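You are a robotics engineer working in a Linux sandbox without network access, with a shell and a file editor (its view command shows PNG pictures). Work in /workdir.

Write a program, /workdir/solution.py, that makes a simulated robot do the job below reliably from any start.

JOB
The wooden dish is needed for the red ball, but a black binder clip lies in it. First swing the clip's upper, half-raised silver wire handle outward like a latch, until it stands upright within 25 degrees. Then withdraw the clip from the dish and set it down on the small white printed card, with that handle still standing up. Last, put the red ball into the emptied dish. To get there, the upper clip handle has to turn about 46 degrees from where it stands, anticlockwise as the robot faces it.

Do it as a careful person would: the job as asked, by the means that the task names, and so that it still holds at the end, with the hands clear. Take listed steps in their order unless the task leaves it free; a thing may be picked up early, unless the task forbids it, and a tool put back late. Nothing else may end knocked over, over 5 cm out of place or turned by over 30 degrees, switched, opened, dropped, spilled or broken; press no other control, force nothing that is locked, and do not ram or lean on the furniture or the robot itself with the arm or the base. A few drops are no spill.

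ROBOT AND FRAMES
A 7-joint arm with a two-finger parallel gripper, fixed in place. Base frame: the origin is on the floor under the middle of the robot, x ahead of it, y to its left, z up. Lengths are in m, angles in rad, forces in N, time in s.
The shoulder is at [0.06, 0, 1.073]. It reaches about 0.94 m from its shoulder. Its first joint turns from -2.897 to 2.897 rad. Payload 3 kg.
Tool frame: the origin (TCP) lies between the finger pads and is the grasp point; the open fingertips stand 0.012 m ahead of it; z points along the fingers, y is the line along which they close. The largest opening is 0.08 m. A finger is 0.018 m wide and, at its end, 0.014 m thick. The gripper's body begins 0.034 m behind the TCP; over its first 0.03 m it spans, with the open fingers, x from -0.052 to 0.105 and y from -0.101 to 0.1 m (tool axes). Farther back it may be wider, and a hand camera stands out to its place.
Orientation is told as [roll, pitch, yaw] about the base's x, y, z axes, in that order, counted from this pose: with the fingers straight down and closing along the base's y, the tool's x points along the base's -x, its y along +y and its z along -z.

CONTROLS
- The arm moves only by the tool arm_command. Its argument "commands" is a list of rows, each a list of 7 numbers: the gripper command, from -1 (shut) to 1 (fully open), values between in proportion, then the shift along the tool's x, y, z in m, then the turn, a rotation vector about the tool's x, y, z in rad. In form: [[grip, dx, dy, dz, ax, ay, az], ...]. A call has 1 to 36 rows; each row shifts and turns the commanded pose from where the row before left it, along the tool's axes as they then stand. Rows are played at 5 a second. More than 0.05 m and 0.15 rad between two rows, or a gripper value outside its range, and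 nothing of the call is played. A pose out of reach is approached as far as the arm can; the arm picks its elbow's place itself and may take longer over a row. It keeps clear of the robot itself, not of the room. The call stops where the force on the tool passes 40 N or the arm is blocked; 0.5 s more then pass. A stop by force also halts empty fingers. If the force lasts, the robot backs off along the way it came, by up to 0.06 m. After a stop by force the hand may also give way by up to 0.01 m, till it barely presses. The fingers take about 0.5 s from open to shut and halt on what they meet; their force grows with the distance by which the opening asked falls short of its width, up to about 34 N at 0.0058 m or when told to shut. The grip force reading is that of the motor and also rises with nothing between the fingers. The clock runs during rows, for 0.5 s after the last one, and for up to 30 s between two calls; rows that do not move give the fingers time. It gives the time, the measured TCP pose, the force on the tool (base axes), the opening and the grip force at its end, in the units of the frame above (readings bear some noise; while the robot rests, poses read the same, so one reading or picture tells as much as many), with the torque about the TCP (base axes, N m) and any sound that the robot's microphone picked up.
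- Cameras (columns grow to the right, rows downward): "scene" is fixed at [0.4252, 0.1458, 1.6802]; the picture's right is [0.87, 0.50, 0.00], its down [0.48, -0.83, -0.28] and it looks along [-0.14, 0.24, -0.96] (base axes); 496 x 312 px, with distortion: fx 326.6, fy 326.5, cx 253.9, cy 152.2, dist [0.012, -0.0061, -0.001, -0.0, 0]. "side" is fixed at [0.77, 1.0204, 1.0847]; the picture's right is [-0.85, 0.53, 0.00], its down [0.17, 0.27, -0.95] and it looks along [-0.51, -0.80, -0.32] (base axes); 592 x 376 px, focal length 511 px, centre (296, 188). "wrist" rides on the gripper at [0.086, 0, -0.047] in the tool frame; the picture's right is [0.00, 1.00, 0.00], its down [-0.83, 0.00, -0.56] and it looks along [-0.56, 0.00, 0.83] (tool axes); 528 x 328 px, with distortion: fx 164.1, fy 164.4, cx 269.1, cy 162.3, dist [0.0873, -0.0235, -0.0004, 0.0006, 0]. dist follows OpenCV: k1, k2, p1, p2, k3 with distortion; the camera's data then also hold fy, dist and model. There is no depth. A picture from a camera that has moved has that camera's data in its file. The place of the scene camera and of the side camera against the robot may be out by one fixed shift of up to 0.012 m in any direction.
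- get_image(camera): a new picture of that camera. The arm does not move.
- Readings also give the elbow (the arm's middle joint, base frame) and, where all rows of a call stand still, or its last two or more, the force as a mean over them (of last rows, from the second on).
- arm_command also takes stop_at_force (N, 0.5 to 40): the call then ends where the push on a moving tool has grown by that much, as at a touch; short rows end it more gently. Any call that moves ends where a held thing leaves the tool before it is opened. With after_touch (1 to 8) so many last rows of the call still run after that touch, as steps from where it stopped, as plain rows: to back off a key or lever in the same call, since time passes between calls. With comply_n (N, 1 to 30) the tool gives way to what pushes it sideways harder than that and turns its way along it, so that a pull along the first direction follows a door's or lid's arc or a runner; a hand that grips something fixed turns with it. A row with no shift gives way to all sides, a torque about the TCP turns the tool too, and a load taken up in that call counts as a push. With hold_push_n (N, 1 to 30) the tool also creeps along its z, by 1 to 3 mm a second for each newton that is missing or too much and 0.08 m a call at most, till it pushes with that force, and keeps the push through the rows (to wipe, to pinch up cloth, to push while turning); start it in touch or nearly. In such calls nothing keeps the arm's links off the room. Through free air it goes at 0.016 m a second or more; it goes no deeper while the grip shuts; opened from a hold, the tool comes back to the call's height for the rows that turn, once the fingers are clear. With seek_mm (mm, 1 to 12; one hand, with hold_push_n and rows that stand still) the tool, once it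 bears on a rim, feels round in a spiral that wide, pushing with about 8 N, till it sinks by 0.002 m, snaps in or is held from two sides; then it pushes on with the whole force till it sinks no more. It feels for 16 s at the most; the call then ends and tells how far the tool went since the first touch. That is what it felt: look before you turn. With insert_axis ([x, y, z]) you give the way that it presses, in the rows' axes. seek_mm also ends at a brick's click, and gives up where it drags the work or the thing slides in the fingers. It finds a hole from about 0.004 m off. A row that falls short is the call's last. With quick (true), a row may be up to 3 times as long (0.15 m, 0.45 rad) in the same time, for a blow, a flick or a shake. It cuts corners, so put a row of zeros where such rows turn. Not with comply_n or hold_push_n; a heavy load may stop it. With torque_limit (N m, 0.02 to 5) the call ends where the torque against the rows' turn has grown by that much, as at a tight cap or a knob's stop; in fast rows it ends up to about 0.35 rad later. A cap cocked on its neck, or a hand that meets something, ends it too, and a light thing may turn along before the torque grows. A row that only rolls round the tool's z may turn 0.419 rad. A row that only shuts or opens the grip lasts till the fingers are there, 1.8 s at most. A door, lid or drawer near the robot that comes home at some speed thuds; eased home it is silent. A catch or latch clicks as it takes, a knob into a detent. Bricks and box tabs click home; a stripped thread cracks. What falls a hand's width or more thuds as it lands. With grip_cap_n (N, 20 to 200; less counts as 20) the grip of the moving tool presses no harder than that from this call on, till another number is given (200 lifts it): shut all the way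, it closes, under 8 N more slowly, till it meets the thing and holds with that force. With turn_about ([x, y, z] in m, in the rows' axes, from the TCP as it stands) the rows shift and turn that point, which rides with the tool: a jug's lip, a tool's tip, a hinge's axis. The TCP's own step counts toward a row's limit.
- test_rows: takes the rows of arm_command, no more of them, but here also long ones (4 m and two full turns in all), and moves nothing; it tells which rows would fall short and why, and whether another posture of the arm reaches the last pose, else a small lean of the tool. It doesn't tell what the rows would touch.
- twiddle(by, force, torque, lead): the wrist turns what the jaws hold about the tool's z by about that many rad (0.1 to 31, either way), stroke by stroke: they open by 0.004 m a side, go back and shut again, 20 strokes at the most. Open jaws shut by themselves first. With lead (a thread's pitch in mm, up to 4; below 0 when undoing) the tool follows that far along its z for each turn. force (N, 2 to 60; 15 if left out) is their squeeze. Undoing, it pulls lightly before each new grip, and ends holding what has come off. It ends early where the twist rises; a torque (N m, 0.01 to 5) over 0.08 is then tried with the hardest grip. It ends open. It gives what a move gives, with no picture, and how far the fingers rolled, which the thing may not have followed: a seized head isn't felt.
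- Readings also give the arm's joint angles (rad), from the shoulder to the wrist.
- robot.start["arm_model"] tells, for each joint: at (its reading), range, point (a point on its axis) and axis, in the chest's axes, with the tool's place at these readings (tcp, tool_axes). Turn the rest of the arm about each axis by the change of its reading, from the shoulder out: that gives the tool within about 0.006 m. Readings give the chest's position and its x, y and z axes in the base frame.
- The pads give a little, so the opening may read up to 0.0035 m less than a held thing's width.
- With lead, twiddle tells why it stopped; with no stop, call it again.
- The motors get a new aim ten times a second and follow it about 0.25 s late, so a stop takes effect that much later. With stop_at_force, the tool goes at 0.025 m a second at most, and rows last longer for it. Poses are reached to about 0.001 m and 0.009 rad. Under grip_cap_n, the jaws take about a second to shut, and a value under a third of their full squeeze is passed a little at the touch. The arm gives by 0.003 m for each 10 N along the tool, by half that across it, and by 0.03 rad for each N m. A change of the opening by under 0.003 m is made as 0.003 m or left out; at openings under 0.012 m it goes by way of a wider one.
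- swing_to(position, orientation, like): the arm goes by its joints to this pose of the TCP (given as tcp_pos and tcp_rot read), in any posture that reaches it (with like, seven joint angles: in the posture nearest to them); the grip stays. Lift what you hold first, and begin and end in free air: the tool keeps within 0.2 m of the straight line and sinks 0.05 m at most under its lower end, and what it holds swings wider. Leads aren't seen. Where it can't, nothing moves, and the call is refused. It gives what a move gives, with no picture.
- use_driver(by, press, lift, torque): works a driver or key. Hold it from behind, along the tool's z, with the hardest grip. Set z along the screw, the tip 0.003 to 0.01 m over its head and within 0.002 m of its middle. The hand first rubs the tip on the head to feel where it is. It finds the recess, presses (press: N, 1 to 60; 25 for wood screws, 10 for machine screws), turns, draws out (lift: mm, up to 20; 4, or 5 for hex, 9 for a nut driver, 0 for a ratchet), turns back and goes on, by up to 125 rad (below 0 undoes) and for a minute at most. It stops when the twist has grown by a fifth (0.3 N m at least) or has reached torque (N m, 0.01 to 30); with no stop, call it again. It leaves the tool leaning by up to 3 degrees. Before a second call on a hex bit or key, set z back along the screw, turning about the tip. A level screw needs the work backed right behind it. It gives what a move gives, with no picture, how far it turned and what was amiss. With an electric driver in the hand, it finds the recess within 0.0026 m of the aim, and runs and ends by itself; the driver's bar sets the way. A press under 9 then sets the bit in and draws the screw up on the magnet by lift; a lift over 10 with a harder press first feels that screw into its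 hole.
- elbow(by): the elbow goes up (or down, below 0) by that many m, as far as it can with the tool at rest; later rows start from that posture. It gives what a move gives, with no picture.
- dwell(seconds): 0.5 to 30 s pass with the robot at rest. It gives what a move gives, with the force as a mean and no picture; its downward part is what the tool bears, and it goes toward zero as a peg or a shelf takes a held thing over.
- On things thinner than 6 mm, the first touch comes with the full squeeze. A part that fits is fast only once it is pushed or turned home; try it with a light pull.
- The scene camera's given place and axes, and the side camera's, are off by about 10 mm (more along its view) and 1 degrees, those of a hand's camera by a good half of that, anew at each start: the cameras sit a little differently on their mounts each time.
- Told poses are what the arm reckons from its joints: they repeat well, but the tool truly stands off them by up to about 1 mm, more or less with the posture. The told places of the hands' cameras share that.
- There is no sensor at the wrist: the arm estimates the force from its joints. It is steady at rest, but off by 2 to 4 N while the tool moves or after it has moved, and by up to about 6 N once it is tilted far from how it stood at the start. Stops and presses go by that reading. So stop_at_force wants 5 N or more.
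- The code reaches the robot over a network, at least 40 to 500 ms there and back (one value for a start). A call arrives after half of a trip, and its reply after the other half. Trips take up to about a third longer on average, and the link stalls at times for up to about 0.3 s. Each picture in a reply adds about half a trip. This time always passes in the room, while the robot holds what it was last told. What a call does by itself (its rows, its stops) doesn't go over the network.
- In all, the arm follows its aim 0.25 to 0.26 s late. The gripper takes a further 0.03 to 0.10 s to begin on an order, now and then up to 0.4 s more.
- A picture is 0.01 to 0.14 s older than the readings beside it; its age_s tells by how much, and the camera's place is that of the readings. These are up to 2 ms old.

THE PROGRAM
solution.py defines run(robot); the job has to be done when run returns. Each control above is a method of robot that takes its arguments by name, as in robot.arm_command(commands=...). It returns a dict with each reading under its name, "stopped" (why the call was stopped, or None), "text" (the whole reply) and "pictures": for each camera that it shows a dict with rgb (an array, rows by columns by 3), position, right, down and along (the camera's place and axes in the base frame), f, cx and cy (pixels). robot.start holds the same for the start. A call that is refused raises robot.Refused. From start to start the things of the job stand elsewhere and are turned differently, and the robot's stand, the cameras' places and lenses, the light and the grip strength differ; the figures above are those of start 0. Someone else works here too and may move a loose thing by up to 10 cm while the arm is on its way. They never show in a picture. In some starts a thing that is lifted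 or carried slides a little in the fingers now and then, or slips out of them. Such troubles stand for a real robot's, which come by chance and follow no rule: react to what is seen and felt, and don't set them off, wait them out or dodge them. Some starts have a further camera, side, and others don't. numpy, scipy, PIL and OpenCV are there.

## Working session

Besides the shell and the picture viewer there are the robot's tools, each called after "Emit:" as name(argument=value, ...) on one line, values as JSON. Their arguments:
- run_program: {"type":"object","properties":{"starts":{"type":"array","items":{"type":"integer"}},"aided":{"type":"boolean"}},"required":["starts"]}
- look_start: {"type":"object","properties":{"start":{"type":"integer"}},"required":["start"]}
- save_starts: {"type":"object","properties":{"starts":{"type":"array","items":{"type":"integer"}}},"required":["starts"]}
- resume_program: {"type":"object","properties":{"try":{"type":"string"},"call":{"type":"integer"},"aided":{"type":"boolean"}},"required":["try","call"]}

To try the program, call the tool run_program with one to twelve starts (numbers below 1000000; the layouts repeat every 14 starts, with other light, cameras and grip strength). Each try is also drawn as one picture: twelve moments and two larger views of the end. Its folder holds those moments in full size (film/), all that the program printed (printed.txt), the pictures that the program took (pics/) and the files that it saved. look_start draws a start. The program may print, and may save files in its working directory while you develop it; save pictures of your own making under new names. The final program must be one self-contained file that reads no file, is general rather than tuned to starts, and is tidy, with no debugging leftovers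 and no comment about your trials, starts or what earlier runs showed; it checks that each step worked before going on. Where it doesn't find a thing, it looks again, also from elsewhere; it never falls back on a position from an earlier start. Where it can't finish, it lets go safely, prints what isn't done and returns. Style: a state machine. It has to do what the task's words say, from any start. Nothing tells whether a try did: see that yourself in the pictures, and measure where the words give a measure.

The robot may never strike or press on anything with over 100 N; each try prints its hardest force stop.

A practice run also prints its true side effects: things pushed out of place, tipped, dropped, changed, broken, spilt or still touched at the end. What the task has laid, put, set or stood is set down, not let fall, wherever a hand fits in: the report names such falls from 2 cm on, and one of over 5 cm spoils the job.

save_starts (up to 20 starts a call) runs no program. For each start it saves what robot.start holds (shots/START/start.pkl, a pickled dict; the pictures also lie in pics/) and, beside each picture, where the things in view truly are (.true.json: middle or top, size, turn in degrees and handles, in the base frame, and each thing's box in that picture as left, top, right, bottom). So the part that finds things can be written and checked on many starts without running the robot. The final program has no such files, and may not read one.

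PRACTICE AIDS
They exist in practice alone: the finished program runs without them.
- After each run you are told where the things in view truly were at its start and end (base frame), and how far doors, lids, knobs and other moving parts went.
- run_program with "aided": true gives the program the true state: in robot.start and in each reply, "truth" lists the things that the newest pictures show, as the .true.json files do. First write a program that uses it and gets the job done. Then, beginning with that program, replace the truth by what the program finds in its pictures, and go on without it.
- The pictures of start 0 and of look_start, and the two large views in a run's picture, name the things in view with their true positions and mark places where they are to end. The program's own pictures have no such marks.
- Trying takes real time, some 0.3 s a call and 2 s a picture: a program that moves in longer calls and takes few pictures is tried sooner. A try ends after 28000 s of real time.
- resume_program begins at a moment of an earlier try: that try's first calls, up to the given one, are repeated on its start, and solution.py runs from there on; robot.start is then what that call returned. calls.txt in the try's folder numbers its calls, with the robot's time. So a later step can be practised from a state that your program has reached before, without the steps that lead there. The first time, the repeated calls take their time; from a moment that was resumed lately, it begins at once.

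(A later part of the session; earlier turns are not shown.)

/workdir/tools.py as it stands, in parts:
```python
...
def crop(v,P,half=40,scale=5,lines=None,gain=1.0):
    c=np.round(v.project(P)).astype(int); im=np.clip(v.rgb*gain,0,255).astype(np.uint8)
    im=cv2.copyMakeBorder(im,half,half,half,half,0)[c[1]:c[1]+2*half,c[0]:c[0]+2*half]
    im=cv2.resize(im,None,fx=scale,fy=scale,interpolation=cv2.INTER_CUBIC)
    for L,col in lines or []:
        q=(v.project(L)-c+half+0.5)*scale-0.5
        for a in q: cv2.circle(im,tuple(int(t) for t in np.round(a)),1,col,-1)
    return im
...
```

View /workdir/runs/026_start217/film.png

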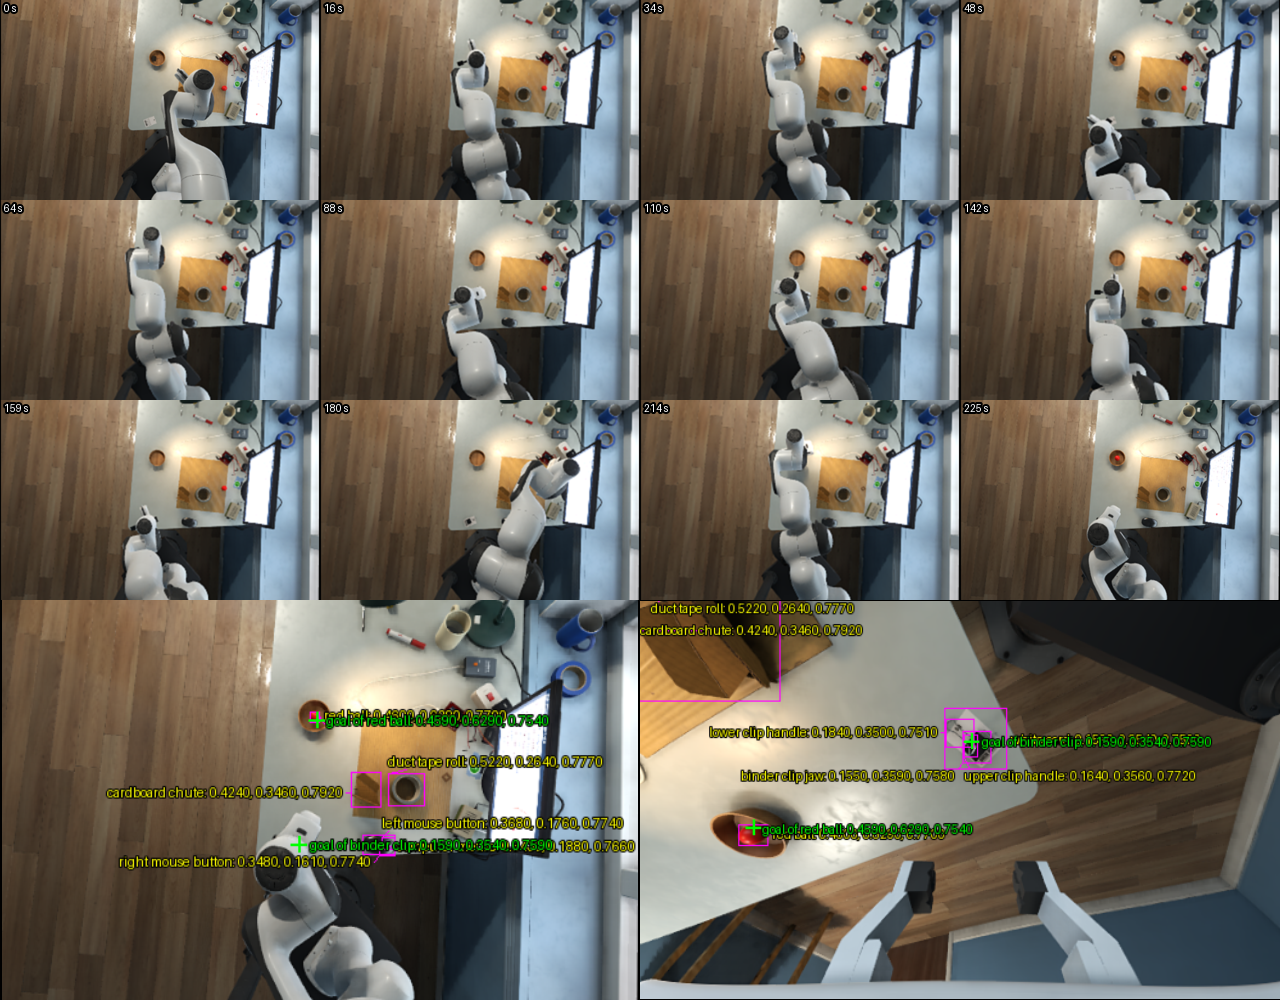

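Emit:
run_program(starts=[5001,5002,5003,5004,5005,5006,5007,5008,5009,5010,5011,5014])

```text
start 5001: the program ran to its end; ended at 237 s after 135 calls; force stops 0; side effects: none; picture: runs/027_start5001/film.png
truly, at the start (base frame, m): upper clip handle middle [0.497, 0.662, 0.771], turned to 44.3 degrees (shut 0.0, open 145.0); white card middle [0.341, 0.516, 0.75], turned 168.0 degrees; red ball middle [0.687, 0.24, 0.773], turned -135.0 degrees; wooden dish top [0.495, 0.665, 0.754], turned -135.0 degrees; cardboard chute middle [0.459, 0.381, 0.792], turned -135.0 degrees; computer mouse middle [0.379, 0.223, 0.766], turned -143.0 degrees; left mouse button middle [0.404, 0.212, 0.774], slid to -0.0 (shut 0.0, open 0.001); right mouse button middle [0.383, 0.196, 0.774], slid to -0.0 (shut 0.0, open 0.001); mouse wheel middle [0.394, 0.203, 0.773], turned to 0.0 degrees (shut 0.0, open 360.0); duct tape roll middle [0.557, 0.3, 0.777], turned -135.0 degrees; cardboard sheet middle [0.605, 0.346, 0.751], turned -137.0 degrees; wooden dish middle [0.495, 0.665, 0.765], turned -135.0 degrees; binder clip jaw middle [0.481, 0.679, 0.761], turned to -0.0 degrees (shut 0.0, open 28.0)
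truly, at the end (base frame, m): upper clip handle middle [0.343, 0.52, 0.772], turned to 90.8 degrees (shut 0.0, open 145.0); binder clip middle [0.341, 0.511, 0.757], turned -10.0 degrees; white card middle [0.341, 0.516, 0.75], turned 168.0 degrees; red ball middle [0.496, 0.665, 0.77], turned -13.0 degrees; wooden dish top [0.495, 0.665, 0.754], turned -135.0 degrees; binder clip jaw middle [0.341, 0.511, 0.758], turned to -0.0 degrees (shut 0.0, open 28.0); lower clip handle middle [0.346, 0.541, 0.751], turned to 0.0 degrees (shut 0.0, open 176.0); cardboard chute middle [0.459, 0.381, 0.792], turned -135.0 degrees; computer mouse middle [0.379, 0.223, 0.766], turned -143.0 degrees; wooden dish middle [0.495, 0.665, 0.765], turned -135.0 degrees; left mouse button middle [0.404, 0.212, 0.774], slid to -0.0 (shut 0.0, open 0.001); mouse wheel middle [0.394, 0.203, 0.773], turned to 0.0 degrees (shut 0.0, open 360.0); right mouse button middle [0.383, 0.196, 0.774], slid to -0.0 (shut 0.0, open 0.001); duct tape roll middle [0.557, 0.3, 0.777], turned -135.0 degrees; cardboard sheet middle [0.605, 0.346, 0.751], turned -137.0 degrees
truly, parts that move: upper clip handle turns from 0 (shut) to 145 (open) degrees: 44.3 at the start, 44.3 to 90.8 on the way, 90.8 at the end; left mouse button slides from 0 (shut) to 1 (open) mm: -0 at the start, -0 to -0 on the way, -0 at the end; right mouse button slides from 0 (shut) to 1 (open) mm: -0 at the start, -0 to -0 on the way, -0 at the end; mouse wheel turns from 0 (shut) to 360 (open) degrees: 0 at the start, 0 to 0 on the way, 0 at the end; binder clip jaw turns from 0 (shut) to 28 (open) degrees: -0 at the start, -0 to -0 on the way, -0 at the end; lower clip handle turns from 0 (shut) to 176 (open) degrees: 0 at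 the start, 0 to 0.6 on the way, 0 at the end; lamp shade turns from 0 (shut) to -35 (open) degrees: -0 at the start, -0 to -0 on the way, -0 at the end; monitor screen turns from 0 (shut) to 16 (open) degrees: -0 at the start, -0 to -0 on the way, -0 at the end
carry_clip: a move was stopped: stopped in row 13: the held thing left the tool; the commanded pose is now the measured one
Done.

start 5002: the program ran to its end; ended at 162 s after 90 calls; force stops 0; side effects: none; picture: runs/027_start5002/film.png
truly, at the start (base frame, m): upper clip handle middle [0.427, 0.591, 0.771], turned to 44.3 degrees (shut 0.0, open 145.0); binder clip middle [0.41, 0.608, 0.76], turned -135.0 degrees; white card middle [0.262, 0.519, 0.75], turned -28.0 degrees; red ball middle [0.616, 0.17, 0.773], turned -135.0 degrees; wooden dish top [0.424, 0.594, 0.754], turned -135.0 degrees
truly, at the end (base frame, m): upper clip handle middle [0.263, 0.53, 0.772], turned to 91.0 degrees (shut 0.0, open 145.0); binder clip middle [0.259, 0.521, 0.757], turned -24.0 degrees; white card middle [0.262, 0.519, 0.75], turned -28.0 degrees; red ball middle [0.424, 0.594, 0.77], turned -11.0 degrees; wooden dish top [0.424, 0.595, 0.754], turned -135.0 degrees; binder clip jaw middle [0.259, 0.521, 0.758], turned to -0.0 degrees (shut 0.0, open 28.0); lower clip handle middle [0.271, 0.549, 0.751], turned to 0.0 degrees (shut 0.0, open 176.0); wooden dish middle [0.424, 0.595, 0.765], turned -135.0 degrees; cardboard chute middle [0.388, 0.31, 0.792], turned -135.0 degrees; computer mouse middle [0.308, 0.152, 0.766], turned -143.0 degrees; duct tape roll middle [0.487, 0.229, 0.777], turned -135.0 degrees; left mouse button middle [0.333, 0.141, 0.774], slid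 to -0.0 (shut 0.0, open 0.001); mouse wheel middle [0.324, 0.132, 0.773], turned to 0.0 degrees (shut 0.0, open 360.0); right mouse button middle [0.312, 0.125, 0.774], slid to -0.0 (shut 0.0, open 0.001); cardboard sheet middle [0.534, 0.276, 0.751], turned -137.0 degrees
truly, parts that move: upper clip handle turns from 0 (shut) to 145 (open) degrees: 44.3 at the start, 44.2 to 91 on the way, 91 at the end; lower clip handle turns from 0 (shut) to 176 (open) degrees: 0 at the start, 0 to 0.2 on the way, 0 at the end; binder clip jaw turns from 0 (shut) to 28 (open) degrees: -0 at the start, -0 to -0 on the way, -0 at the end; left mouse button slides from 0 (shut) to 1 (open) mm: -0 at the start, -0 to -0 on the way, -0 at the end; right mouse button slides from 0 (shut) to 1 (open) mm: -0 at the start, -0 to -0 on the way, -0 at the end; lamp shade turns from 0 (shut) to -35 (open) degrees: -0 at the start, -0 to -0 on the way, -0 at the end; monitor screen turns from 0 (shut) to 16 (open) degrees: -0 at the start, -0 to -0 on the way, -0 at the end; mouse wheel turns from 0 (shut) to 360 (open) degrees: 0 at the start, 0 to 0 on the way, 0 at the end
Done.

start 5003: the program ran to its end; ended at 165 s after 92 calls; force stops 0; side effects: none; picture: runs/027_start5003/film.png
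truly, at the start (base frame, m): upper clip handle middle [0.391, 0.698, 0.771], turned to 44.3 degrees (shut 0.0, open 145.0); binder clip middle [0.374, 0.714, 0.76], turned -135.0 degrees; white card middle [0.211, 0.617, 0.75], turned -3.0 degrees; red ball middle [0.581, 0.276, 0.773], turned -135.0 degrees; wooden dish top [0.389, 0.7, 0.754], turned -135.0 degrees; duct tape roll middle [0.451, 0.335, 0.777], turned -135.0 degrees; cardboard chute middle [0.353, 0.416, 0.792], turned -135.0 degrees; monitor screen middle [0.66, 0.18, 0.95], turned to -0.0 degrees (shut 0.0, open 16.0); left mouse button middle [0.297, 0.247, 0.774], slid to -0.0 (shut 0.0, open 0.001); cardboard sheet middle [0.499, 0.382, 0.751], turned -137.0 degrees; mouse wheel middle [0.288, 0.238, 0.773], turned to 0.0 degrees (shut 0.0, open 360.0); right mouse button middle [0.277, 0.231, 0.774], slid to -0.0 (shut 0.0, open 0.001); computer mouse middle [0.272, 0.258, 0.766], turned -143.0 degrees; monitor power button middle [0.534, 0.088, 0.834], slid to -0.0 (shut 0.0, open 0.002); brown ball seat middle [0.581, 0.276, 0.755], turned -93.0 degrees; beige computer lid middle [0.525, 0.134, 0.781], turned -157.0 degrees
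truly, at the end (base frame, m): upper clip handle middle [0.212, 0.623, 0.772], turned to 88.3 degrees (shut 0.0, open 145.0); binder clip middle [0.212, 0.612, 0.757], turned 0.0 degrees; white card middle [0.211, 0.617, 0.75], turned -3.0 degrees; red ball middle [0.388, 0.7, 0.77], turned -4.0 degrees; wooden dish top [0.389, 0.7, 0.754], turned -135.0 degrees; binder clip jaw middle [0.212, 0.613, 0.758], turned to -0.0 degrees (shut 0.0, open 28.0); lower clip handle middle [0.211, 0.643, 0.751], turned to 0.0 degrees (shut 0.0, open 176.0); cardboard chute middle [0.353, 0.416, 0.792], turned -135.0 degrees; wooden dish middle [0.389, 0.7, 0.765], turned -135.0 degrees; computer mouse middle [0.272, 0.258, 0.766], turned -143.0 degrees; left mouse button middle [0.297, 0.247, 0.774], slid to -0.0 (shut 0.0, open 0.001); duct tape roll middle [0.451, 0.335, 0.777], turned -135.0 degrees
truly, parts that move: upper clip handle turns from 0 (shut) to 145 (open) degrees: 44.3 at the start, 44.2 to 88.3 on the way, 88.3 at the end; monitor screen turns from 0 (shut) to 16 (open) degrees: -0 at the start, -0 to -0 on the way, -0 at the end; left mouse button slides from 0 (shut) to 1 (open) mm: -0 at the start, -0 to -0 on the way, -0 at the end; mouse wheel turns from 0 (shut) to 360 (open) degrees: 0 at the start, 0 to 0 on the way, 0 at the end; right mouse button slides from 0 (shut) to 1 (open) mm: -0 at the start, -0 to -0 on the way, -0 at the end; monitor power button slides from 0 (shut) to 2 (open) mm: -0 at the start, -0 to -0 on the way, -0 at the end; binder clip jaw turns from 0 (shut) to 28 (open) degrees: -0 at the start, -0 to -0 on the way, -0 at the end; lower clip handle turns from 0 (shut) to 176 (open) degrees: 0 at the start, 0 to 0.1 on the way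, 0 at the end
Done.

start 5004: the program ran to its end; ended at 191 s after 118 calls; force stops 0; side effects: none; picture: runs/027_start5004/film.png
truly, at the start (base frame, m): upper clip handle middle [0.391, 0.698, 0.771], turned to 44.3 degrees (shut 0.0, open 145.0); binder clip middle [0.374, 0.714, 0.76], turned -135.0 degrees; white card middle [0.266, 0.664, 0.75], turned -81.0 degrees; red ball middle [0.581, 0.276, 0.773], turned -135.0 degrees; wooden dish top [0.389, 0.7, 0.754], turned -135.0 degrees; cardboard chute middle [0.353, 0.416, 0.792], turned -135.0 degrees; left mouse button middle [0.297, 0.247, 0.774], slid to -0.0 (shut 0.0, open 0.001); computer mouse middle [0.272, 0.258, 0.766], turned -143.0 degrees; mouse wheel middle [0.288, 0.238, 0.773], turned to 0.0 degrees (shut 0.0, open 360.0); right mouse button middle [0.277, 0.231, 0.774], slid to -0.0 (shut 0.0, open 0.001); duct tape roll middle [0.451, 0.335, 0.777], turned -135.0 degrees; cardboard sheet middle [0.499, 0.382, 0.751], turned -137.0 degrees; mouse receiver plug middle [0.477, 0.124, 0.767], turned -67.0 degrees
truly, at the end (base frame, m): upper clip handle middle [0.261, 0.663, 0.772], turned to 91.2 degrees (shut 0.0, open 145.0); binder clip middle [0.271, 0.664, 0.757], turned 97.0 degrees; white card middle [0.266, 0.664, 0.75], turned -81.0 degrees; red ball middle [0.388, 0.701, 0.77], turned -5.0 degrees; wooden dish top [0.388, 0.701, 0.754], turned -135.0 degrees; binder clip jaw middle [0.27, 0.664, 0.758], turned to -0.0 degrees (shut 0.0, open 28.0); lower clip handle middle [0.24, 0.66, 0.751], turned to 0.1 degrees (shut 0.0, open 176.0); wooden dish middle [0.388, 0.701, 0.765], turned -135.0 degrees; cardboard chute middle [0.353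, 0.416, 0.792], turned -135.0 degrees; lamp shade middle [0.651, 0.757, 1.127], turned to -0.0 degrees (shut 0.0, open -35.0); duct tape roll middle [0.451, 0.335, 0.777], turned -135.0 degrees
truly, parts that move: upper clip handle turns from 0 (shut) to 145 (open) degrees: 44.3 at the start, 44.3 to 91.8 on the way, 91.2 at the end; left mouse button slides from 0 (shut) to 1 (open) mm: -0 at the start, -0 to -0 on the way, -0 at the end; mouse wheel turns from 0 (shut) to 360 (open) degrees: 0 at the start, 0 to 0 on the way, 0 at the end; right mouse button slides from 0 (shut) to 1 (open) mm: -0 at the start, -0 to -0 on the way, -0 at the end; lower clip handle turns from 0 (shut) to 176 (open) degrees: 0 at the start, 0 to 0.2 on the way, 0.1 at the end; binder clip jaw turns from 0 (shut) to 28 (open) degrees: -0 at the start, -0 to -0 on the way, -0 at the end; lamp shade turns from 0 (shut) to -35 (open) degrees: -0 at the start, -0 to -0 on the way, -0 at the end; monitor screen turns from 0 (shut) to 16 (open) degrees: -0 at the start, -0 to -0 on the way, -0 at the end
pick_clip: a move was stopped: stopped in row 3: the held thing left the tool; the commanded pose is now the measured one
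Done.

start 5005: the program ran to its end; ended at 156 s after 90 calls; force stops 0; side effects: none; picture: runs/027_start5005/film.png
truly, at the start (base frame, m): upper clip handle middle [0.462, 0.627, 0.771], turned to 44.3 degrees (shut 0.0, open 145.0); binder clip middle [0.445, 0.644, 0.76], turned -135.0 degrees; white card middle [0.159, 0.354, 0.75], turned 70.0 degrees; red ball middle [0.652, 0.205, 0.773], turned -135.0 degrees; wooden dish top [0.46, 0.629, 0.754], turned -135.0 degrees; cardboard chute middle [0.424, 0.345, 0.792], turned -135.0 degrees; binder clip jaw middle [0.445, 0.643, 0.761], turned to -0.0 degrees (shut 0.0, open 28.0)
truly, at the end (base frame, m): upper clip handle middle [0.161, 0.349, 0.772], turned to 89.7 degrees (shut 0.0, open 145.0); binder clip middle [0.152, 0.353, 0.757], turned -111.0 degrees; white card middle [0.159, 0.354, 0.75], turned 70.0 degrees; red ball middle [0.459, 0.63, 0.77], turned -11.0 degrees; wooden dish top [0.46, 0.629, 0.754], turned -135.0 degrees; binder clip jaw middle [0.152, 0.353, 0.758], turned to -0.0 degrees (shut 0.0, open 28.0); lower clip handle middle [0.181, 0.342, 0.751], turned to 0.0 degrees (shut 0.0, open 176.0); computer mouse middle [0.343, 0.188, 0.766], turned -143.0 degrees; cardboard chute middle [0.424, 0.345, 0.792], turned -135.0 degrees; right mouse button middle [0.348, 0.161, 0.774], slid to -0.0 (shut 0.0, open 0.001); left mouse button middle [0.368, 0.176, 0.774], slid to -0.0 (shut 0.0, open 0.001)
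truly, parts that move: upper clip handle turns from 0 (shut) to 145 (open) degrees: 44.3 at the start, 44.1 to 89.7 on the way, 89.7 at the end; binder clip jaw turns from 0 (shut) to 28 (open) degrees: -0 at the start, -0 to -0 on the way, -0 at the end; lower clip handle turns from 0 (shut) to 176 (open) degrees: 0 at the start, 0 to 0.1 on the way, 0 at the end; left mouse button slides from 0 (shut) to 1 (open) mm: -0 at the start, -0 to -0 on the way, -0 at the end; right mouse button slides from 0 (shut) to 1 (open) mm: -0 at the start, -0 to -0 on the way, -0 at the end; lamp shade turns from 0 (shut) to -35 (open) degrees: -0 at the start, -0 to -0 on the way, -0 at the end; mouse wheel turns from 0 (shut) to 360 (open) degrees: 0 at the start, 0 to 0 on the way, 0 at the end; monitor screen turns from 0 (shut) to 16 (open) degrees: -0 at the start, -0 to -0 on the way, -0 at the end
Done.

start 5006: the program ran to its end; ended at 169 s after 91 calls; force stops 0; side effects: none; picture: runs/027_start5006/film.png
truly, at the start (base frame, m): upper clip handle middle [0.427, 0.662, 0.771], turned to 44.3 degrees (shut 0.0, open 145.0); white card middle [0.168, 0.501, 0.75], turned -28.0 degrees; red ball middle [0.616, 0.24, 0.773], turned -135.0 degrees; wooden dish top [0.424, 0.665, 0.754], turned -135.0 degrees; monitor power button middle [0.569, 0.053, 0.834], slid to -0.0 (shut 0.0, open 0.002); monitor screen middle [0.696, 0.145, 0.95], turned to -0.0 degrees (shut 0.0, open 16.0); beige computer lid middle [0.56, 0.098, 0.781], turned -157.0 degrees; mouse receiver plug middle [0.513, 0.089, 0.767], turned -67.0 degrees; left mouse button middle [0.333, 0.212, 0.774], slid to -0.0 (shut 0.0, open 0.001); duct tape roll middle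 [0.487, 0.3, 0.777], turned -135.0 degrees; mouse wheel middle [0.324, 0.202, 0.773], turned to 0.0 degrees (shut 0.0, open 360.0); green mini computer middle [0.56, 0.098, 0.763], turned -157.0 degrees; right mouse button middle [0.312, 0.196, 0.774], slid to -0.0 (shut 0.0, open 0.001); computer mouse middle [0.308, 0.223, 0.766], turned -143.0 degrees; cardboard chute middle [0.388, 0.381, 0.792], turned -135.0 degrees; brown ball seat middle [0.616, 0.24, 0.755], turned -93.0 degrees
truly, at the end (base frame, m): upper clip handle middle [0.169, 0.509, 0.772], turned to 86.5 degrees (shut 0.0, open 145.0); white card middle [0.168, 0.501, 0.75], turned -28.0 degrees; red ball middle [0.425, 0.665, 0.77], turned -7.0 degrees; wooden dish top [0.424, 0.665, 0.754], turned -135.0 degrees; binder clip jaw middle [0.164, 0.499, 0.758], turned to -0.0 degrees (shut 0.0, open 28.0); lower clip handle middle [0.179, 0.526, 0.751], turned to 0.0 degrees (shut 0.0, open 176.0); cardboard chute middle [0.388, 0.381, 0.792], turned -135.0 degrees; wooden dish middle [0.424, 0.665, 0.765], turned -135.0 degrees; computer mouse middle [0.308, 0.223, 0.766], turned -143.0 degrees; left mouse button middle [0.333, 0.212, 0.774], slid to -0.0 (shut 0.0, open 0.001); mouse wheel middle [0.324, 0.202, 0.773], turned to 0.0 degrees (shut 0.0, open 360.0); right mouse button middle [0.312, 0.196, 0.774], slid to -0.0 (shut 0.0, open 0.001); duct tape roll middle [0.487, 0.3, 0.777], turned -135.0 degrees
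truly, parts that move: upper clip handle turns from 0 (shut) to 145 (open) degrees: 44.3 at the start, 43.8 to 86.9 on the way, 86.5 at the end; monitor power button slides from 0 (shut) to 2 (open) mm: -0 at the start, -0 to -0 on the way, -0 at the end; monitor screen turns from 0 (shut) to 16 (open) degrees: -0 at the start, -0 to -0 on the way, -0 at the end; left mouse button slides from 0 (shut) to 1 (open) mm: -0 at the start, -0 to -0 on the way, -0 at the end; mouse wheel turns from 0 (shut) to 360 (open) degrees: 0 at the start, 0 to 0 on the way, 0 at the end; right mouse button slides from 0 (shut) to 1 (open) mm: -0 at the start, -0 to -0 on the way, -0 at the end; binder clip jaw turns from 0 (shut) to 28 (open) degrees: -0 at the start, -0 to -0 on the way, -0 at the end; lamp shade turns from 0 (shut) to -35 (open) degrees: -0 at the start, -0 to -0 on the way, -0 at the end
Done.

start 5007: the program ran to its end; ended at 154 s after 91 calls; force stops 0; side effects: none; picture: runs/027_start5007/film.png
truly, at the start (base frame, m): upper clip handle middle [0.391, 0.698, 0.771], turned to 44.3 degrees (shut 0.0, open 145.0); binder clip middle [0.375, 0.714, 0.76], turned -135.0 degrees; white card middle [0.217, 0.695, 0.75], turned 173.0 degrees; red ball middle [0.581, 0.276, 0.773], turned -135.0 degrees; wooden dish top [0.389, 0.7, 0.754], turned -135.0 degrees; cardboard chute middle [0.353, 0.416, 0.792], turned -135.0 degrees; duct tape roll middle [0.451, 0.335, 0.777], turned -135.0 degrees; left mouse button middle [0.297, 0.247, 0.774], slid to -0.0 (shut 0.0, open 0.001); mouse wheel middle [0.288, 0.238, 0.773], turned to 0.0 degrees (shut 0.0, open 360.0); right mouse button middle [0.277, 0.231, 0.774], slid to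 -0.0 (shut 0.0, open 0.001); cardboard sheet middle [0.499, 0.382, 0.751], turned -137.0 degrees; computer mouse middle [0.273, 0.258, 0.766], turned -143.0 degrees; monitor screen middle [0.66, 0.18, 0.95], turned to -0.0 degrees (shut 0.0, open 16.0); brown ball seat middle [0.581, 0.276, 0.755], turned -93.0 degrees; monitor power button middle [0.534, 0.088, 0.834], slid to -0.0 (shut 0.0, open 0.002); beige computer lid middle [0.525, 0.134, 0.781], turned -157.0 degrees
truly, at the end (base frame, m): upper clip handle middle [0.217, 0.702, 0.772], turned to 89.0 degrees (shut 0.0, open 145.0); white card middle [0.217, 0.695, 0.75], turned 173.0 degrees; red ball middle [0.389, 0.699, 0.77], turned -4.0 degrees; wooden dish top [0.389, 0.7, 0.754], turned -135.0 degrees; binder clip jaw middle [0.215, 0.692, 0.758], turned to -0.0 degrees (shut 0.0, open 28.0); lower clip handle middle [0.221, 0.722, 0.751], turned to 0.1 degrees (shut 0.0, open 176.0); wooden dish middle [0.389, 0.7, 0.765], turned -135.0 degrees; cardboard chute middle [0.353, 0.416, 0.792], turned -135.0 degrees
truly, parts that move: upper clip handle turns from 0 (shut) to 145 (open) degrees: 44.3 at the start, 44.1 to 89.6 on the way, 89 at the end; left mouse button slides from 0 (shut) to 1 (open) mm: -0 at the start, -0 to -0 on the way, -0 at the end; mouse wheel turns from 0 (shut) to 360 (open) degrees: 0 at the start, 0 to 0 on the way, 0 at the end; right mouse button slides from 0 (shut) to 1 (open) mm: -0 at the start, -0 to -0 on the way, -0 at the end; monitor screen turns from 0 (shut) to 16 (open) degrees: -0 at the start, -0 to -0 on the way, -0 at the end; monitor power button slides from 0 (shut) to 2 (open) mm: -0 at the start, -0 to -0 on the way, -0 at the end; lower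 clip handle turns from 0 (shut) to 176 (open) degrees: 0 at the start, 0 to 0.2 on the way, 0.1 at the end; binder clip jaw turns from 0 (shut) to 28 (open) degrees: -0 at the start, -0 to -0 on the way, -0 at the end
Done.

start 5008: the program ran to its end; ended at 176 s after 102 calls; force stops 0; side effects: none; picture: runs/027_start5008/film.png
truly, at the start (base frame, m): upper clip handle middle [0.462, 0.698, 0.771], turned to 44.3 degrees (shut 0.0, open 145.0); binder clip middle [0.445, 0.714, 0.76], turned -135.0 degrees; white card middle [0.124, 0.472, 0.75], turned 49.0 degrees; red ball middle [0.652, 0.276, 0.773], turned -135.0 degrees; wooden dish top [0.459, 0.7, 0.754], turned -135.0 degrees; computer mouse middle [0.343, 0.259, 0.766], turned -143.0 degrees; cardboard chute middle [0.424, 0.416, 0.792], turned -135.0 degrees; right mouse button middle [0.348, 0.231, 0.774], slid to -0.0 (shut 0.0, open 0.001); left mouse button middle [0.368, 0.247, 0.774], slid to -0.0 (shut 0.0, open 0.001); duct tape roll middle [0.522, 0.335, 0.777], turned -135.0 degrees; cardboard sheet middle [0.57, 0.382, 0.751], turned -137.0 degrees
truly, at the end (base frame, m): upper clip handle middle [0.119, 0.477, 0.772], turned to 87.7 degrees (shut 0.0, open 145.0); binder clip middle [0.127, 0.47, 0.757], turned 49.0 degrees; white card middle [0.124, 0.472, 0.75], turned 49.0 degrees; red ball middle [0.459, 0.7, 0.77], turned -9.0 degrees; wooden dish top [0.459, 0.7, 0.754], turned -135.0 degrees; binder clip jaw middle [0.127, 0.47, 0.758], turned to -0.0 degrees (shut 0.0, open 28.0); lower clip handle middle [0.104, 0.49, 0.751], turned to 0.0 degrees (shut 0.0, open 176.0); cardboard chute middle [0.424, 0.416, 0.792], turned -135.0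 degrees; computer mouse middle [0.343, 0.259, 0.766], turned -143.0 degrees; right mouse button middle [0.348, 0.231, 0.774], slid to -0.0 (shut 0.0, open 0.001); left mouse button middle [0.368, 0.247, 0.774], slid to -0.0 (shut 0.0, open 0.001)
truly, parts that move: upper clip handle turns from 0 (shut) to 145 (open) degrees: 44.3 at the start, 44.1 to 88.5 on the way, 87.7 at the end; right mouse button slides from 0 (shut) to 1 (open) mm: -0 at the start, -0 to -0 on the way, -0 at the end; left mouse button slides from 0 (shut) to 1 (open) mm: -0 at the start, -0 to -0 on the way, -0 at the end; binder clip jaw turns from 0 (shut) to 28 (open) degrees: -0 at the start, -0 to -0 on the way, -0 at the end; lower clip handle turns from 0 (shut) to 176 (open) degrees: 0 at the start, 0 to 0.2 on the way, 0 at the end; lamp shade turns from 0 (shut) to -35 (open) degrees: -0 at the start, -0 to -0 on the way, -0 at the end; mouse wheel turns from 0 (shut) to 360 (open) degrees: 0 at the start, 0 to 0 on the way, 0 at the end; monitor screen turns from 0 (shut) to 16 (open) degrees: -0 at the start, -0 to -0 on the way, -0 at the end
Done.

start 5009: the program ran to its end; ended at 153 s after 91 calls; force stops 0; side effects: none; picture: runs/027_start5009/film.png
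truly, at the start (base frame, m): upper clip handle middle [0.427, 0.662, 0.771], turned to 44.3 degrees (shut 0.0, open 145.0); white card middle [0.185, 0.567, 0.75], turned -86.0 degrees; red ball middle [0.616, 0.24, 0.773], turned -135.0 degrees; wooden dish top [0.424, 0.665, 0.754], turned -135.0 degrees; computer mouse middle [0.308, 0.223, 0.766], turned -143.0 degrees; right mouse button middle [0.312, 0.196, 0.774], slid to -0.0 (shut 0.0, open 0.001); cardboard chute middle [0.388, 0.381, 0.792], turned -135.0 degrees; left mouse button middle [0.333, 0.212, 0.774], slid to -0.0 (shut 0.0, open 0.001)
truly, at the end (base frame, m): upper clip handle middle [0.191, 0.569, 0.772], turned to 88.4 degrees (shut 0.0, open 145.0); binder clip middle [0.18, 0.567, 0.757], turned -80.0 degrees; white card middle [0.185, 0.567, 0.75], turned -86.0 degrees; red ball middle [0.424, 0.664, 0.77], turned -8.0 degrees; wooden dish top [0.424, 0.665, 0.754], turned -135.0 degrees; binder clip jaw middle [0.181, 0.567, 0.758], turned to -0.0 degrees (shut 0.0, open 28.0); lower clip handle middle [0.211, 0.573, 0.751], turned to 0.2 degrees (shut 0.0, open 176.0); cardboard chute middle [0.388, 0.381, 0.792], turned -135.0 degrees; wooden dish middle [0.424, 0.665, 0.765], turned -135.0 degrees; computer mouse middle [0.308, 0.223, 0.766], turned -143.0 degrees; left mouse button middle [0.333, 0.212, 0.774], slid to -0.0 (shut 0.0, open 0.001); right mouse button middle [0.312, 0.196, 0.774], slid to -0.0 (shut 0.0, open 0.001); duct tape roll middle [0.487, 0.3, 0.777], turned -135.0 degrees
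truly, parts that move: upper clip handle turns from 0 (shut) to 145 (open) degrees: 44.3 at the start, 44.2 to 88.4 on the way, 88.4 at the end; right mouse button slides from 0 (shut) to 1 (open) mm: -0 at the start, -0 to -0 on the way, -0 at the end; left mouse button slides from 0 (shut) to 1 (open) mm: -0 at the start, -0 to -0 on the way, -0 at the end; binder clip jaw turns from 0 (shut) to 28 (open) degrees: -0 at the start, -0 to -0 on the way, -0 at the end; lower clip handle turns from 0 (shut) to 176 (open) degrees: 0 at the start, 0 to 0.2 on the way, 0.2 at the end; lamp shade turns from 0 (shut) to -35 (open) degrees: -0 at the start, -0 to -0 on the way, -0 at the end; mouse wheel turns from 0 (shut) to 360 (open) degrees: 0 at the start, 0 to 0 on the way, 0 at the end; monitor screen turns from 0 (shut) to 16 (open) degrees: -0 at the start, -0 to -0 on the way, -0 at the end
Done.

start 5010: the program ran to its end; ended at 154 s after 89 calls; force stops 0; side effects: none; picture: runs/027_start5010/film.png
truly, at the start (base frame, m): upper clip handle middle [0.391, 0.627, 0.771], turned to 44.3 degrees (shut 0.0, open 145.0); binder clip middle [0.374, 0.644, 0.76], turned -135.0 degrees; white card middle [0.047, 0.419, 0.75], turned 87.0 degrees; red ball middle [0.581, 0.205, 0.773], turned -135.0 degrees; wooden dish top [0.389, 0.629, 0.754], turned -135.0 degrees; cardboard chute middle [0.353, 0.346, 0.792], turned -135.0 degrees; wooden dish middle [0.389, 0.629, 0.765], turned -135.0 degrees; binder clip jaw middle [0.375, 0.644, 0.761], turned to -0.0 degrees (shut 0.0, open 28.0); lower clip handle middle [0.396, 0.622, 0.755], turned to 0.0 degrees (shut 0.0, open 176.0); duct tape roll middle [0.451, 0.264, 0.777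], turned -135.0 degrees; cardboard sheet middle [0.499, 0.311, 0.751], turned -137.0 degrees; computer mouse middle [0.272, 0.188, 0.766], turned -143.0 degrees; left mouse button middle [0.297, 0.176, 0.774], slid to -0.0 (shut 0.0, open 0.001); mouse wheel middle [0.288, 0.167, 0.773], turned to 0.0 degrees (shut 0.0, open 360.0); right mouse button middle [0.277, 0.161, 0.774], slid to -0.0 (shut 0.0, open 0.001); lamp shade middle [0.651, 0.686, 1.127], turned to -0.0 degrees (shut 0.0, open -35.0)
truly, at the end (base frame, m): upper clip handle middle [0.053, 0.419, 0.772], turned to 88.2 degrees (shut 0.0, open 145.0); binder clip middle [0.042, 0.419, 0.757], turned -92.0 degrees; white card middle [0.047, 0.419, 0.75], turned 87.0 degrees; red ball middle [0.389, 0.629, 0.77], turned -7.0 degrees; wooden dish top [0.389, 0.629, 0.754], turned -135.0 degrees; binder clip jaw middle [0.043, 0.419, 0.758], turned to -0.0 degrees (shut 0.0, open 28.0); lower clip handle middle [0.073, 0.419, 0.751], turned to 0.0 degrees (shut 0.0, open 176.0); cardboard chute middle [0.353, 0.346, 0.792], turned -135.0 degrees; computer mouse middle [0.272, 0.188, 0.766], turned -143.0 degrees; right mouse button middle [0.277, 0.161, 0.774], slid to -0.0 (shut 0.0, open 0.001); left mouse button middle [0.297, 0.176, 0.774], slid to -0.0 (shut 0.0, open 0.001)
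truly, parts that move: upper clip handle turns from 0 (shut) to 145 (open) degrees: 44.3 at the start, 44.1 to 88.2 on the way, 88.2 at the end; binder clip jaw turns from 0 (shut) to 28 (open) degrees: -0 at the start, -0 to -0 on the way, -0 at the end; lower clip handle turns from 0 (shut) to 176 (open) degrees: 0 at the start, 0 to 0.1 on the way, 0 at the end; left mouse button slides from 0 (shut) to 1 (open) mm: -0 at the start, -0 to -0 on the way, -0 at the end; mouse wheel turns from 0 (shut) to 360 (open) degrees: 0 at the start, 0 to 0 on the way, 0 at the end; right mouse button slides from 0 (shut) to 1 (open) mm: -0 at the start, -0 to -0 on the way, -0 at the end; lamp shade turns from 0 (shut) to -35 (open) degrees: -0 at the start, -0 to -0 on the way, -0 at the end; monitor screen turns from 0 (shut) to 16 (open) degrees: -0 at the start, -0 to -0 on the way, -0 at the end
Done.

start 5011: the program ran to its end; ended at 184 s after 90 calls; force stops 0; side effects: none; picture: runs/027_start5011/film.png
truly, at the start (base frame, m): upper clip handle middle [0.391, 0.698, 0.771], turned to 44.3 degrees (shut 0.0, open 145.0); binder clip middle [0.374, 0.714, 0.76], turned -135.0 degrees; white card middle [0.241, 0.448, 0.75], turned 70.0 degrees; red ball middle [0.581, 0.276, 0.773], turned -135.0 degrees; wooden dish top [0.389, 0.7, 0.754], turned -135.0 degrees; monitor screen middle [0.66, 0.18, 0.95], turned to -0.0 degrees (shut 0.0, open 16.0); monitor power button middle [0.534, 0.088, 0.834], slid to -0.0 (shut 0.0, open 0.002); beige computer lid middle [0.525, 0.134, 0.781], turned -157.0 degrees; mouse receiver plug middle [0.477, 0.124, 0.767], turned -67.0 degrees; green mini computer middle [0.525, 0.134, 0.763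], turned -157.0 degrees; monitor middle [0.695, 0.156, 0.852], turned -138.0 degrees; video plug middle [0.565, 0.113, 0.766], turned 23.0 degrees; brown ball seat middle [0.581, 0.276, 0.755], turned -93.0 degrees; duct tape roll middle [0.451, 0.335, 0.777], turned -135.0 degrees; computer power lead middle [0.652, 0.108, 0.775]; video lead middle [0.605, 0.063, 0.772]
truly, at the end (base frame, m): upper clip handle middle [0.244, 0.449, 0.772], turned to 88.3 degrees (shut 0.0, open 145.0); binder clip middle [0.234, 0.452, 0.757], turned -111.0 degrees; white card middle [0.241, 0.448, 0.75], turned 70.0 degrees; red ball middle [0.389, 0.701, 0.77], turned -5.0 degrees; wooden dish top [0.389, 0.7, 0.754], turned -135.0 degrees; cardboard chute middle [0.353, 0.416, 0.792], turned -135.0 degrees; binder clip jaw middle [0.235, 0.452, 0.758], turned to -0.0 degrees (shut 0.0, open 28.0); lower clip handle middle [0.263, 0.441, 0.751], turned to 0.0 degrees (shut 0.0, open 176.0); computer mouse middle [0.272, 0.258, 0.766], turned -143.0 degrees; left mouse button middle [0.297, 0.247, 0.774], slid to -0.0 (shut 0.0, open 0.001); right mouse button middle [0.277, 0.231, 0.774], slid to -0.0 (shut 0.0, open 0.001); duct tape roll middle [0.451, 0.335, 0.777], turned -135.0 degrees; cardboard sheet middle [0.499, 0.382, 0.751], turned -137.0 degrees; wooden dish middle [0.389, 0.7, 0.765], turned -135.0 degrees
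truly, parts that move: upper clip handle turns from 0 (shut) to 145 (open) degrees: 44.3 at the start, 44.2 to 88.3 on the way, 88.3 at the end; monitor screen turns from 0 (shut) to 16 (open) degrees: -0 at the start, -0 to -0 on the way, -0 at the end; monitor power button slides from 0 (shut) to 2 (open) mm: -0 at the start, -0 to -0 on the way, -0 at the end; lower clip handle turns from 0 (shut) to 176 (open) degrees: 0 at the start, 0 to 0.2 on the way, 0 at the end; binder clip jaw turns from 0 (shut) to 28 (open) degrees: -0 at the start, -0 to -0 on the way, -0 at the end; left mouse button slides from 0 (shut) to 1 (open) mm: -0 at the start, -0 to -0 on the way, -0 at the end; lamp shade turns from 0 (shut) to -35 (open) degrees: -0 at the start, -0 to -0 on the way, -0 at the end; right mouse button slides from 0 (shut) to 1 (open) mm: -0 at the start, -0 to -0 on the way, -0 at the end
Done.

start 5014: the program ran to its end; ended at 158 s after 92 calls; force stops 0; side effects: none; picture: runs/027_start5014/film.png
truly, at the start (base frame, m): upper clip handle middle [0.427, 0.591, 0.771], turned to 44.3 degrees (shut 0.0, open 145.0); binder clip middle [0.41, 0.608, 0.76], turned -135.0 degrees; white card middle [0.177, 0.29, 0.75], turned -100.0 degrees; red ball middle [0.616, 0.17, 0.773], turned -135.0 degrees; wooden dish top [0.424, 0.594, 0.754], turned -135.0 degrees; binder clip jaw middle [0.41, 0.608, 0.761], turned to -0.0 degrees (shut 0.0, open 28.0); cardboard chute middle [0.388, 0.31, 0.792], turned -135.0 degrees; wooden dish middle [0.424, 0.594, 0.765], turned -135.0 degrees; lower clip handle middle [0.432, 0.587, 0.755], turned to 0.0 degrees (shut 0.0, open 176.0)
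truly, at the end (base frame, m): upper clip handle middle [0.181, 0.29, 0.772], turned to 88.9 degrees (shut 0.0, open 145.0); binder clip middle [0.171, 0.292, 0.757], turned -102.0 degrees; white card middle [0.177, 0.29, 0.75], turned -100.0 degrees; red ball middle [0.424, 0.594, 0.77], turned -11.0 degrees; wooden dish top [0.424, 0.594, 0.754], turned -135.0 degrees; binder clip jaw middle [0.171, 0.292, 0.758], turned to -0.0 degrees (shut 0.0, open 28.0); lower clip handle middle [0.201, 0.286, 0.751], turned to 0.0 degrees (shut 0.0, open 176.0); computer mouse middle [0.308, 0.152, 0.766], turned -143.0 degrees; cardboard chute middle [0.388, 0.31, 0.792], turned -135.0 degrees; right mouse button middle [0.312, 0.125, 0.774], slid to -0.0 (shut 0.0, open 0.001); left mouse button middle [0.333, 0.141, 0.774], slid to -0.0 (shut 0.0, open 0.001); duct tape roll middle [0.487, 0.229, 0.777], turned -135.0 degrees; cardboard sheet middle [0.534, 0.276, 0.751], turned -137.0 degrees
truly, parts that move: upper clip handle turns from 0 (shut) to 145 (open) degrees: 44.3 at the start, 44.3 to 88.9 on the way, 88.9 at the end; binder clip jaw turns from 0 (shut) to 28 (open) degrees: -0 at the start, -0 to -0 on the way, -0 at the end; lower clip handle turns from 0 (shut) to 176 (open) degrees: 0 at the start, 0 to 0.1 on the way, 0 at the end; left mouse button slides from 0 (shut) to 1 (open) mm: -0 at the start, -0 to -0 on the way, -0 at the end; lamp shade turns from 0 (shut) to -35 (open) degrees: -0 at the start, -0 to -0 on the way, -0 at the end; right mouse button slides from 0 (shut) to 1 (open) mm: -0 at the start, -0 to -0 on the way, -0 at the end; mouse wheel turns from 0 (shut) to 360 (open) degrees: 0 at the start, 0 to 0 on the way, 0 at the end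; monitor screen turns from 0 (shut) to 16 (open) degrees: -0 at the start, -0 to -0 on the way, -0 at the end
Done.
```

```bash
cd /workdir; cmp solution.py final_v2.py && cmp solution.py runs/027_start5014/solution.py && echo same; grep -n -i "open(\|pickle\|truth\|debug\|todo\|trial[s ]\|start [0-9]\|np.load\|imread" solution.py | grep -v "trials\b\|trial\b"; grep -n "print(" solution.py; wc -l solution.py
python3 - <<'EOF'
from PIL import Image
import glob
ims=[]
for r in ('026_start217','026_start224','027_start5001','027_start5004'):
    fs=sorted(glob.glob(f'runs/{r}/pics/*_wrist.png'))
    for f in (fs[-3],fs[-1]):
        im=Image.open(f).convert('RGB').crop((189,102,349,222)).resize((320,240),Image.LANCZOS); ims.append(im)
S=Image.new('RGB',(1280,480))
for i,im in enumerate(ims): S.paste(im,((i//2)*320,(i%2)*240))
S.save('pics/last_checks.png')
EOF
```

```text
same
887:                print(f"{state}: {trouble}")
901:        print("Not done: " + "; ".join(left) if left else "Done.")
1288:            print(f"could not unwind the arm: {refusal}")
1371:            print(f"could not let go: {refusal}")
1380:            print(f"could not withdraw: {refusal}")
1384 solution.py
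```

View /workdir/pics/last_checks.png

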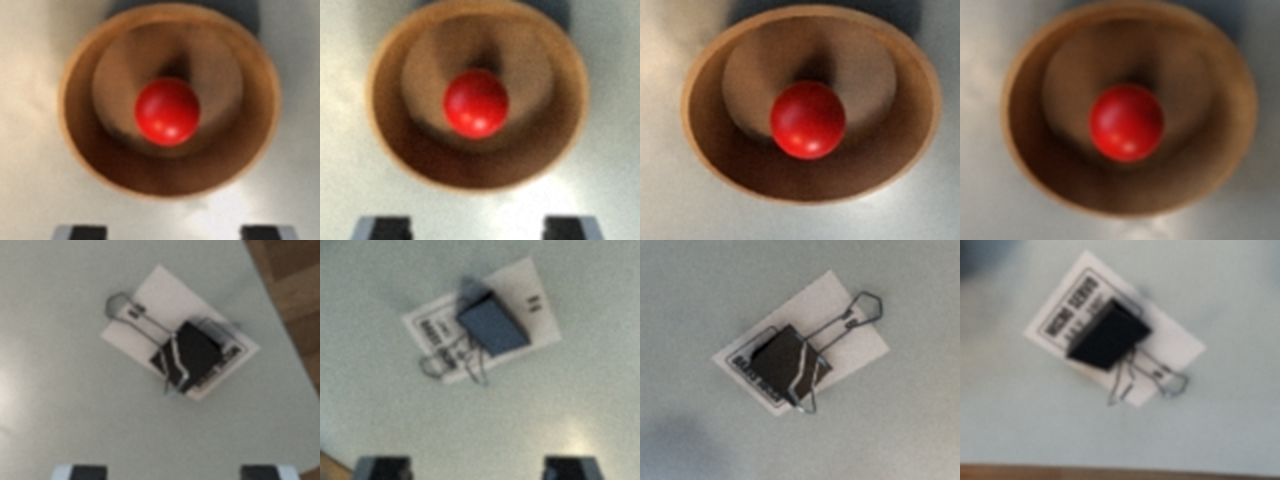

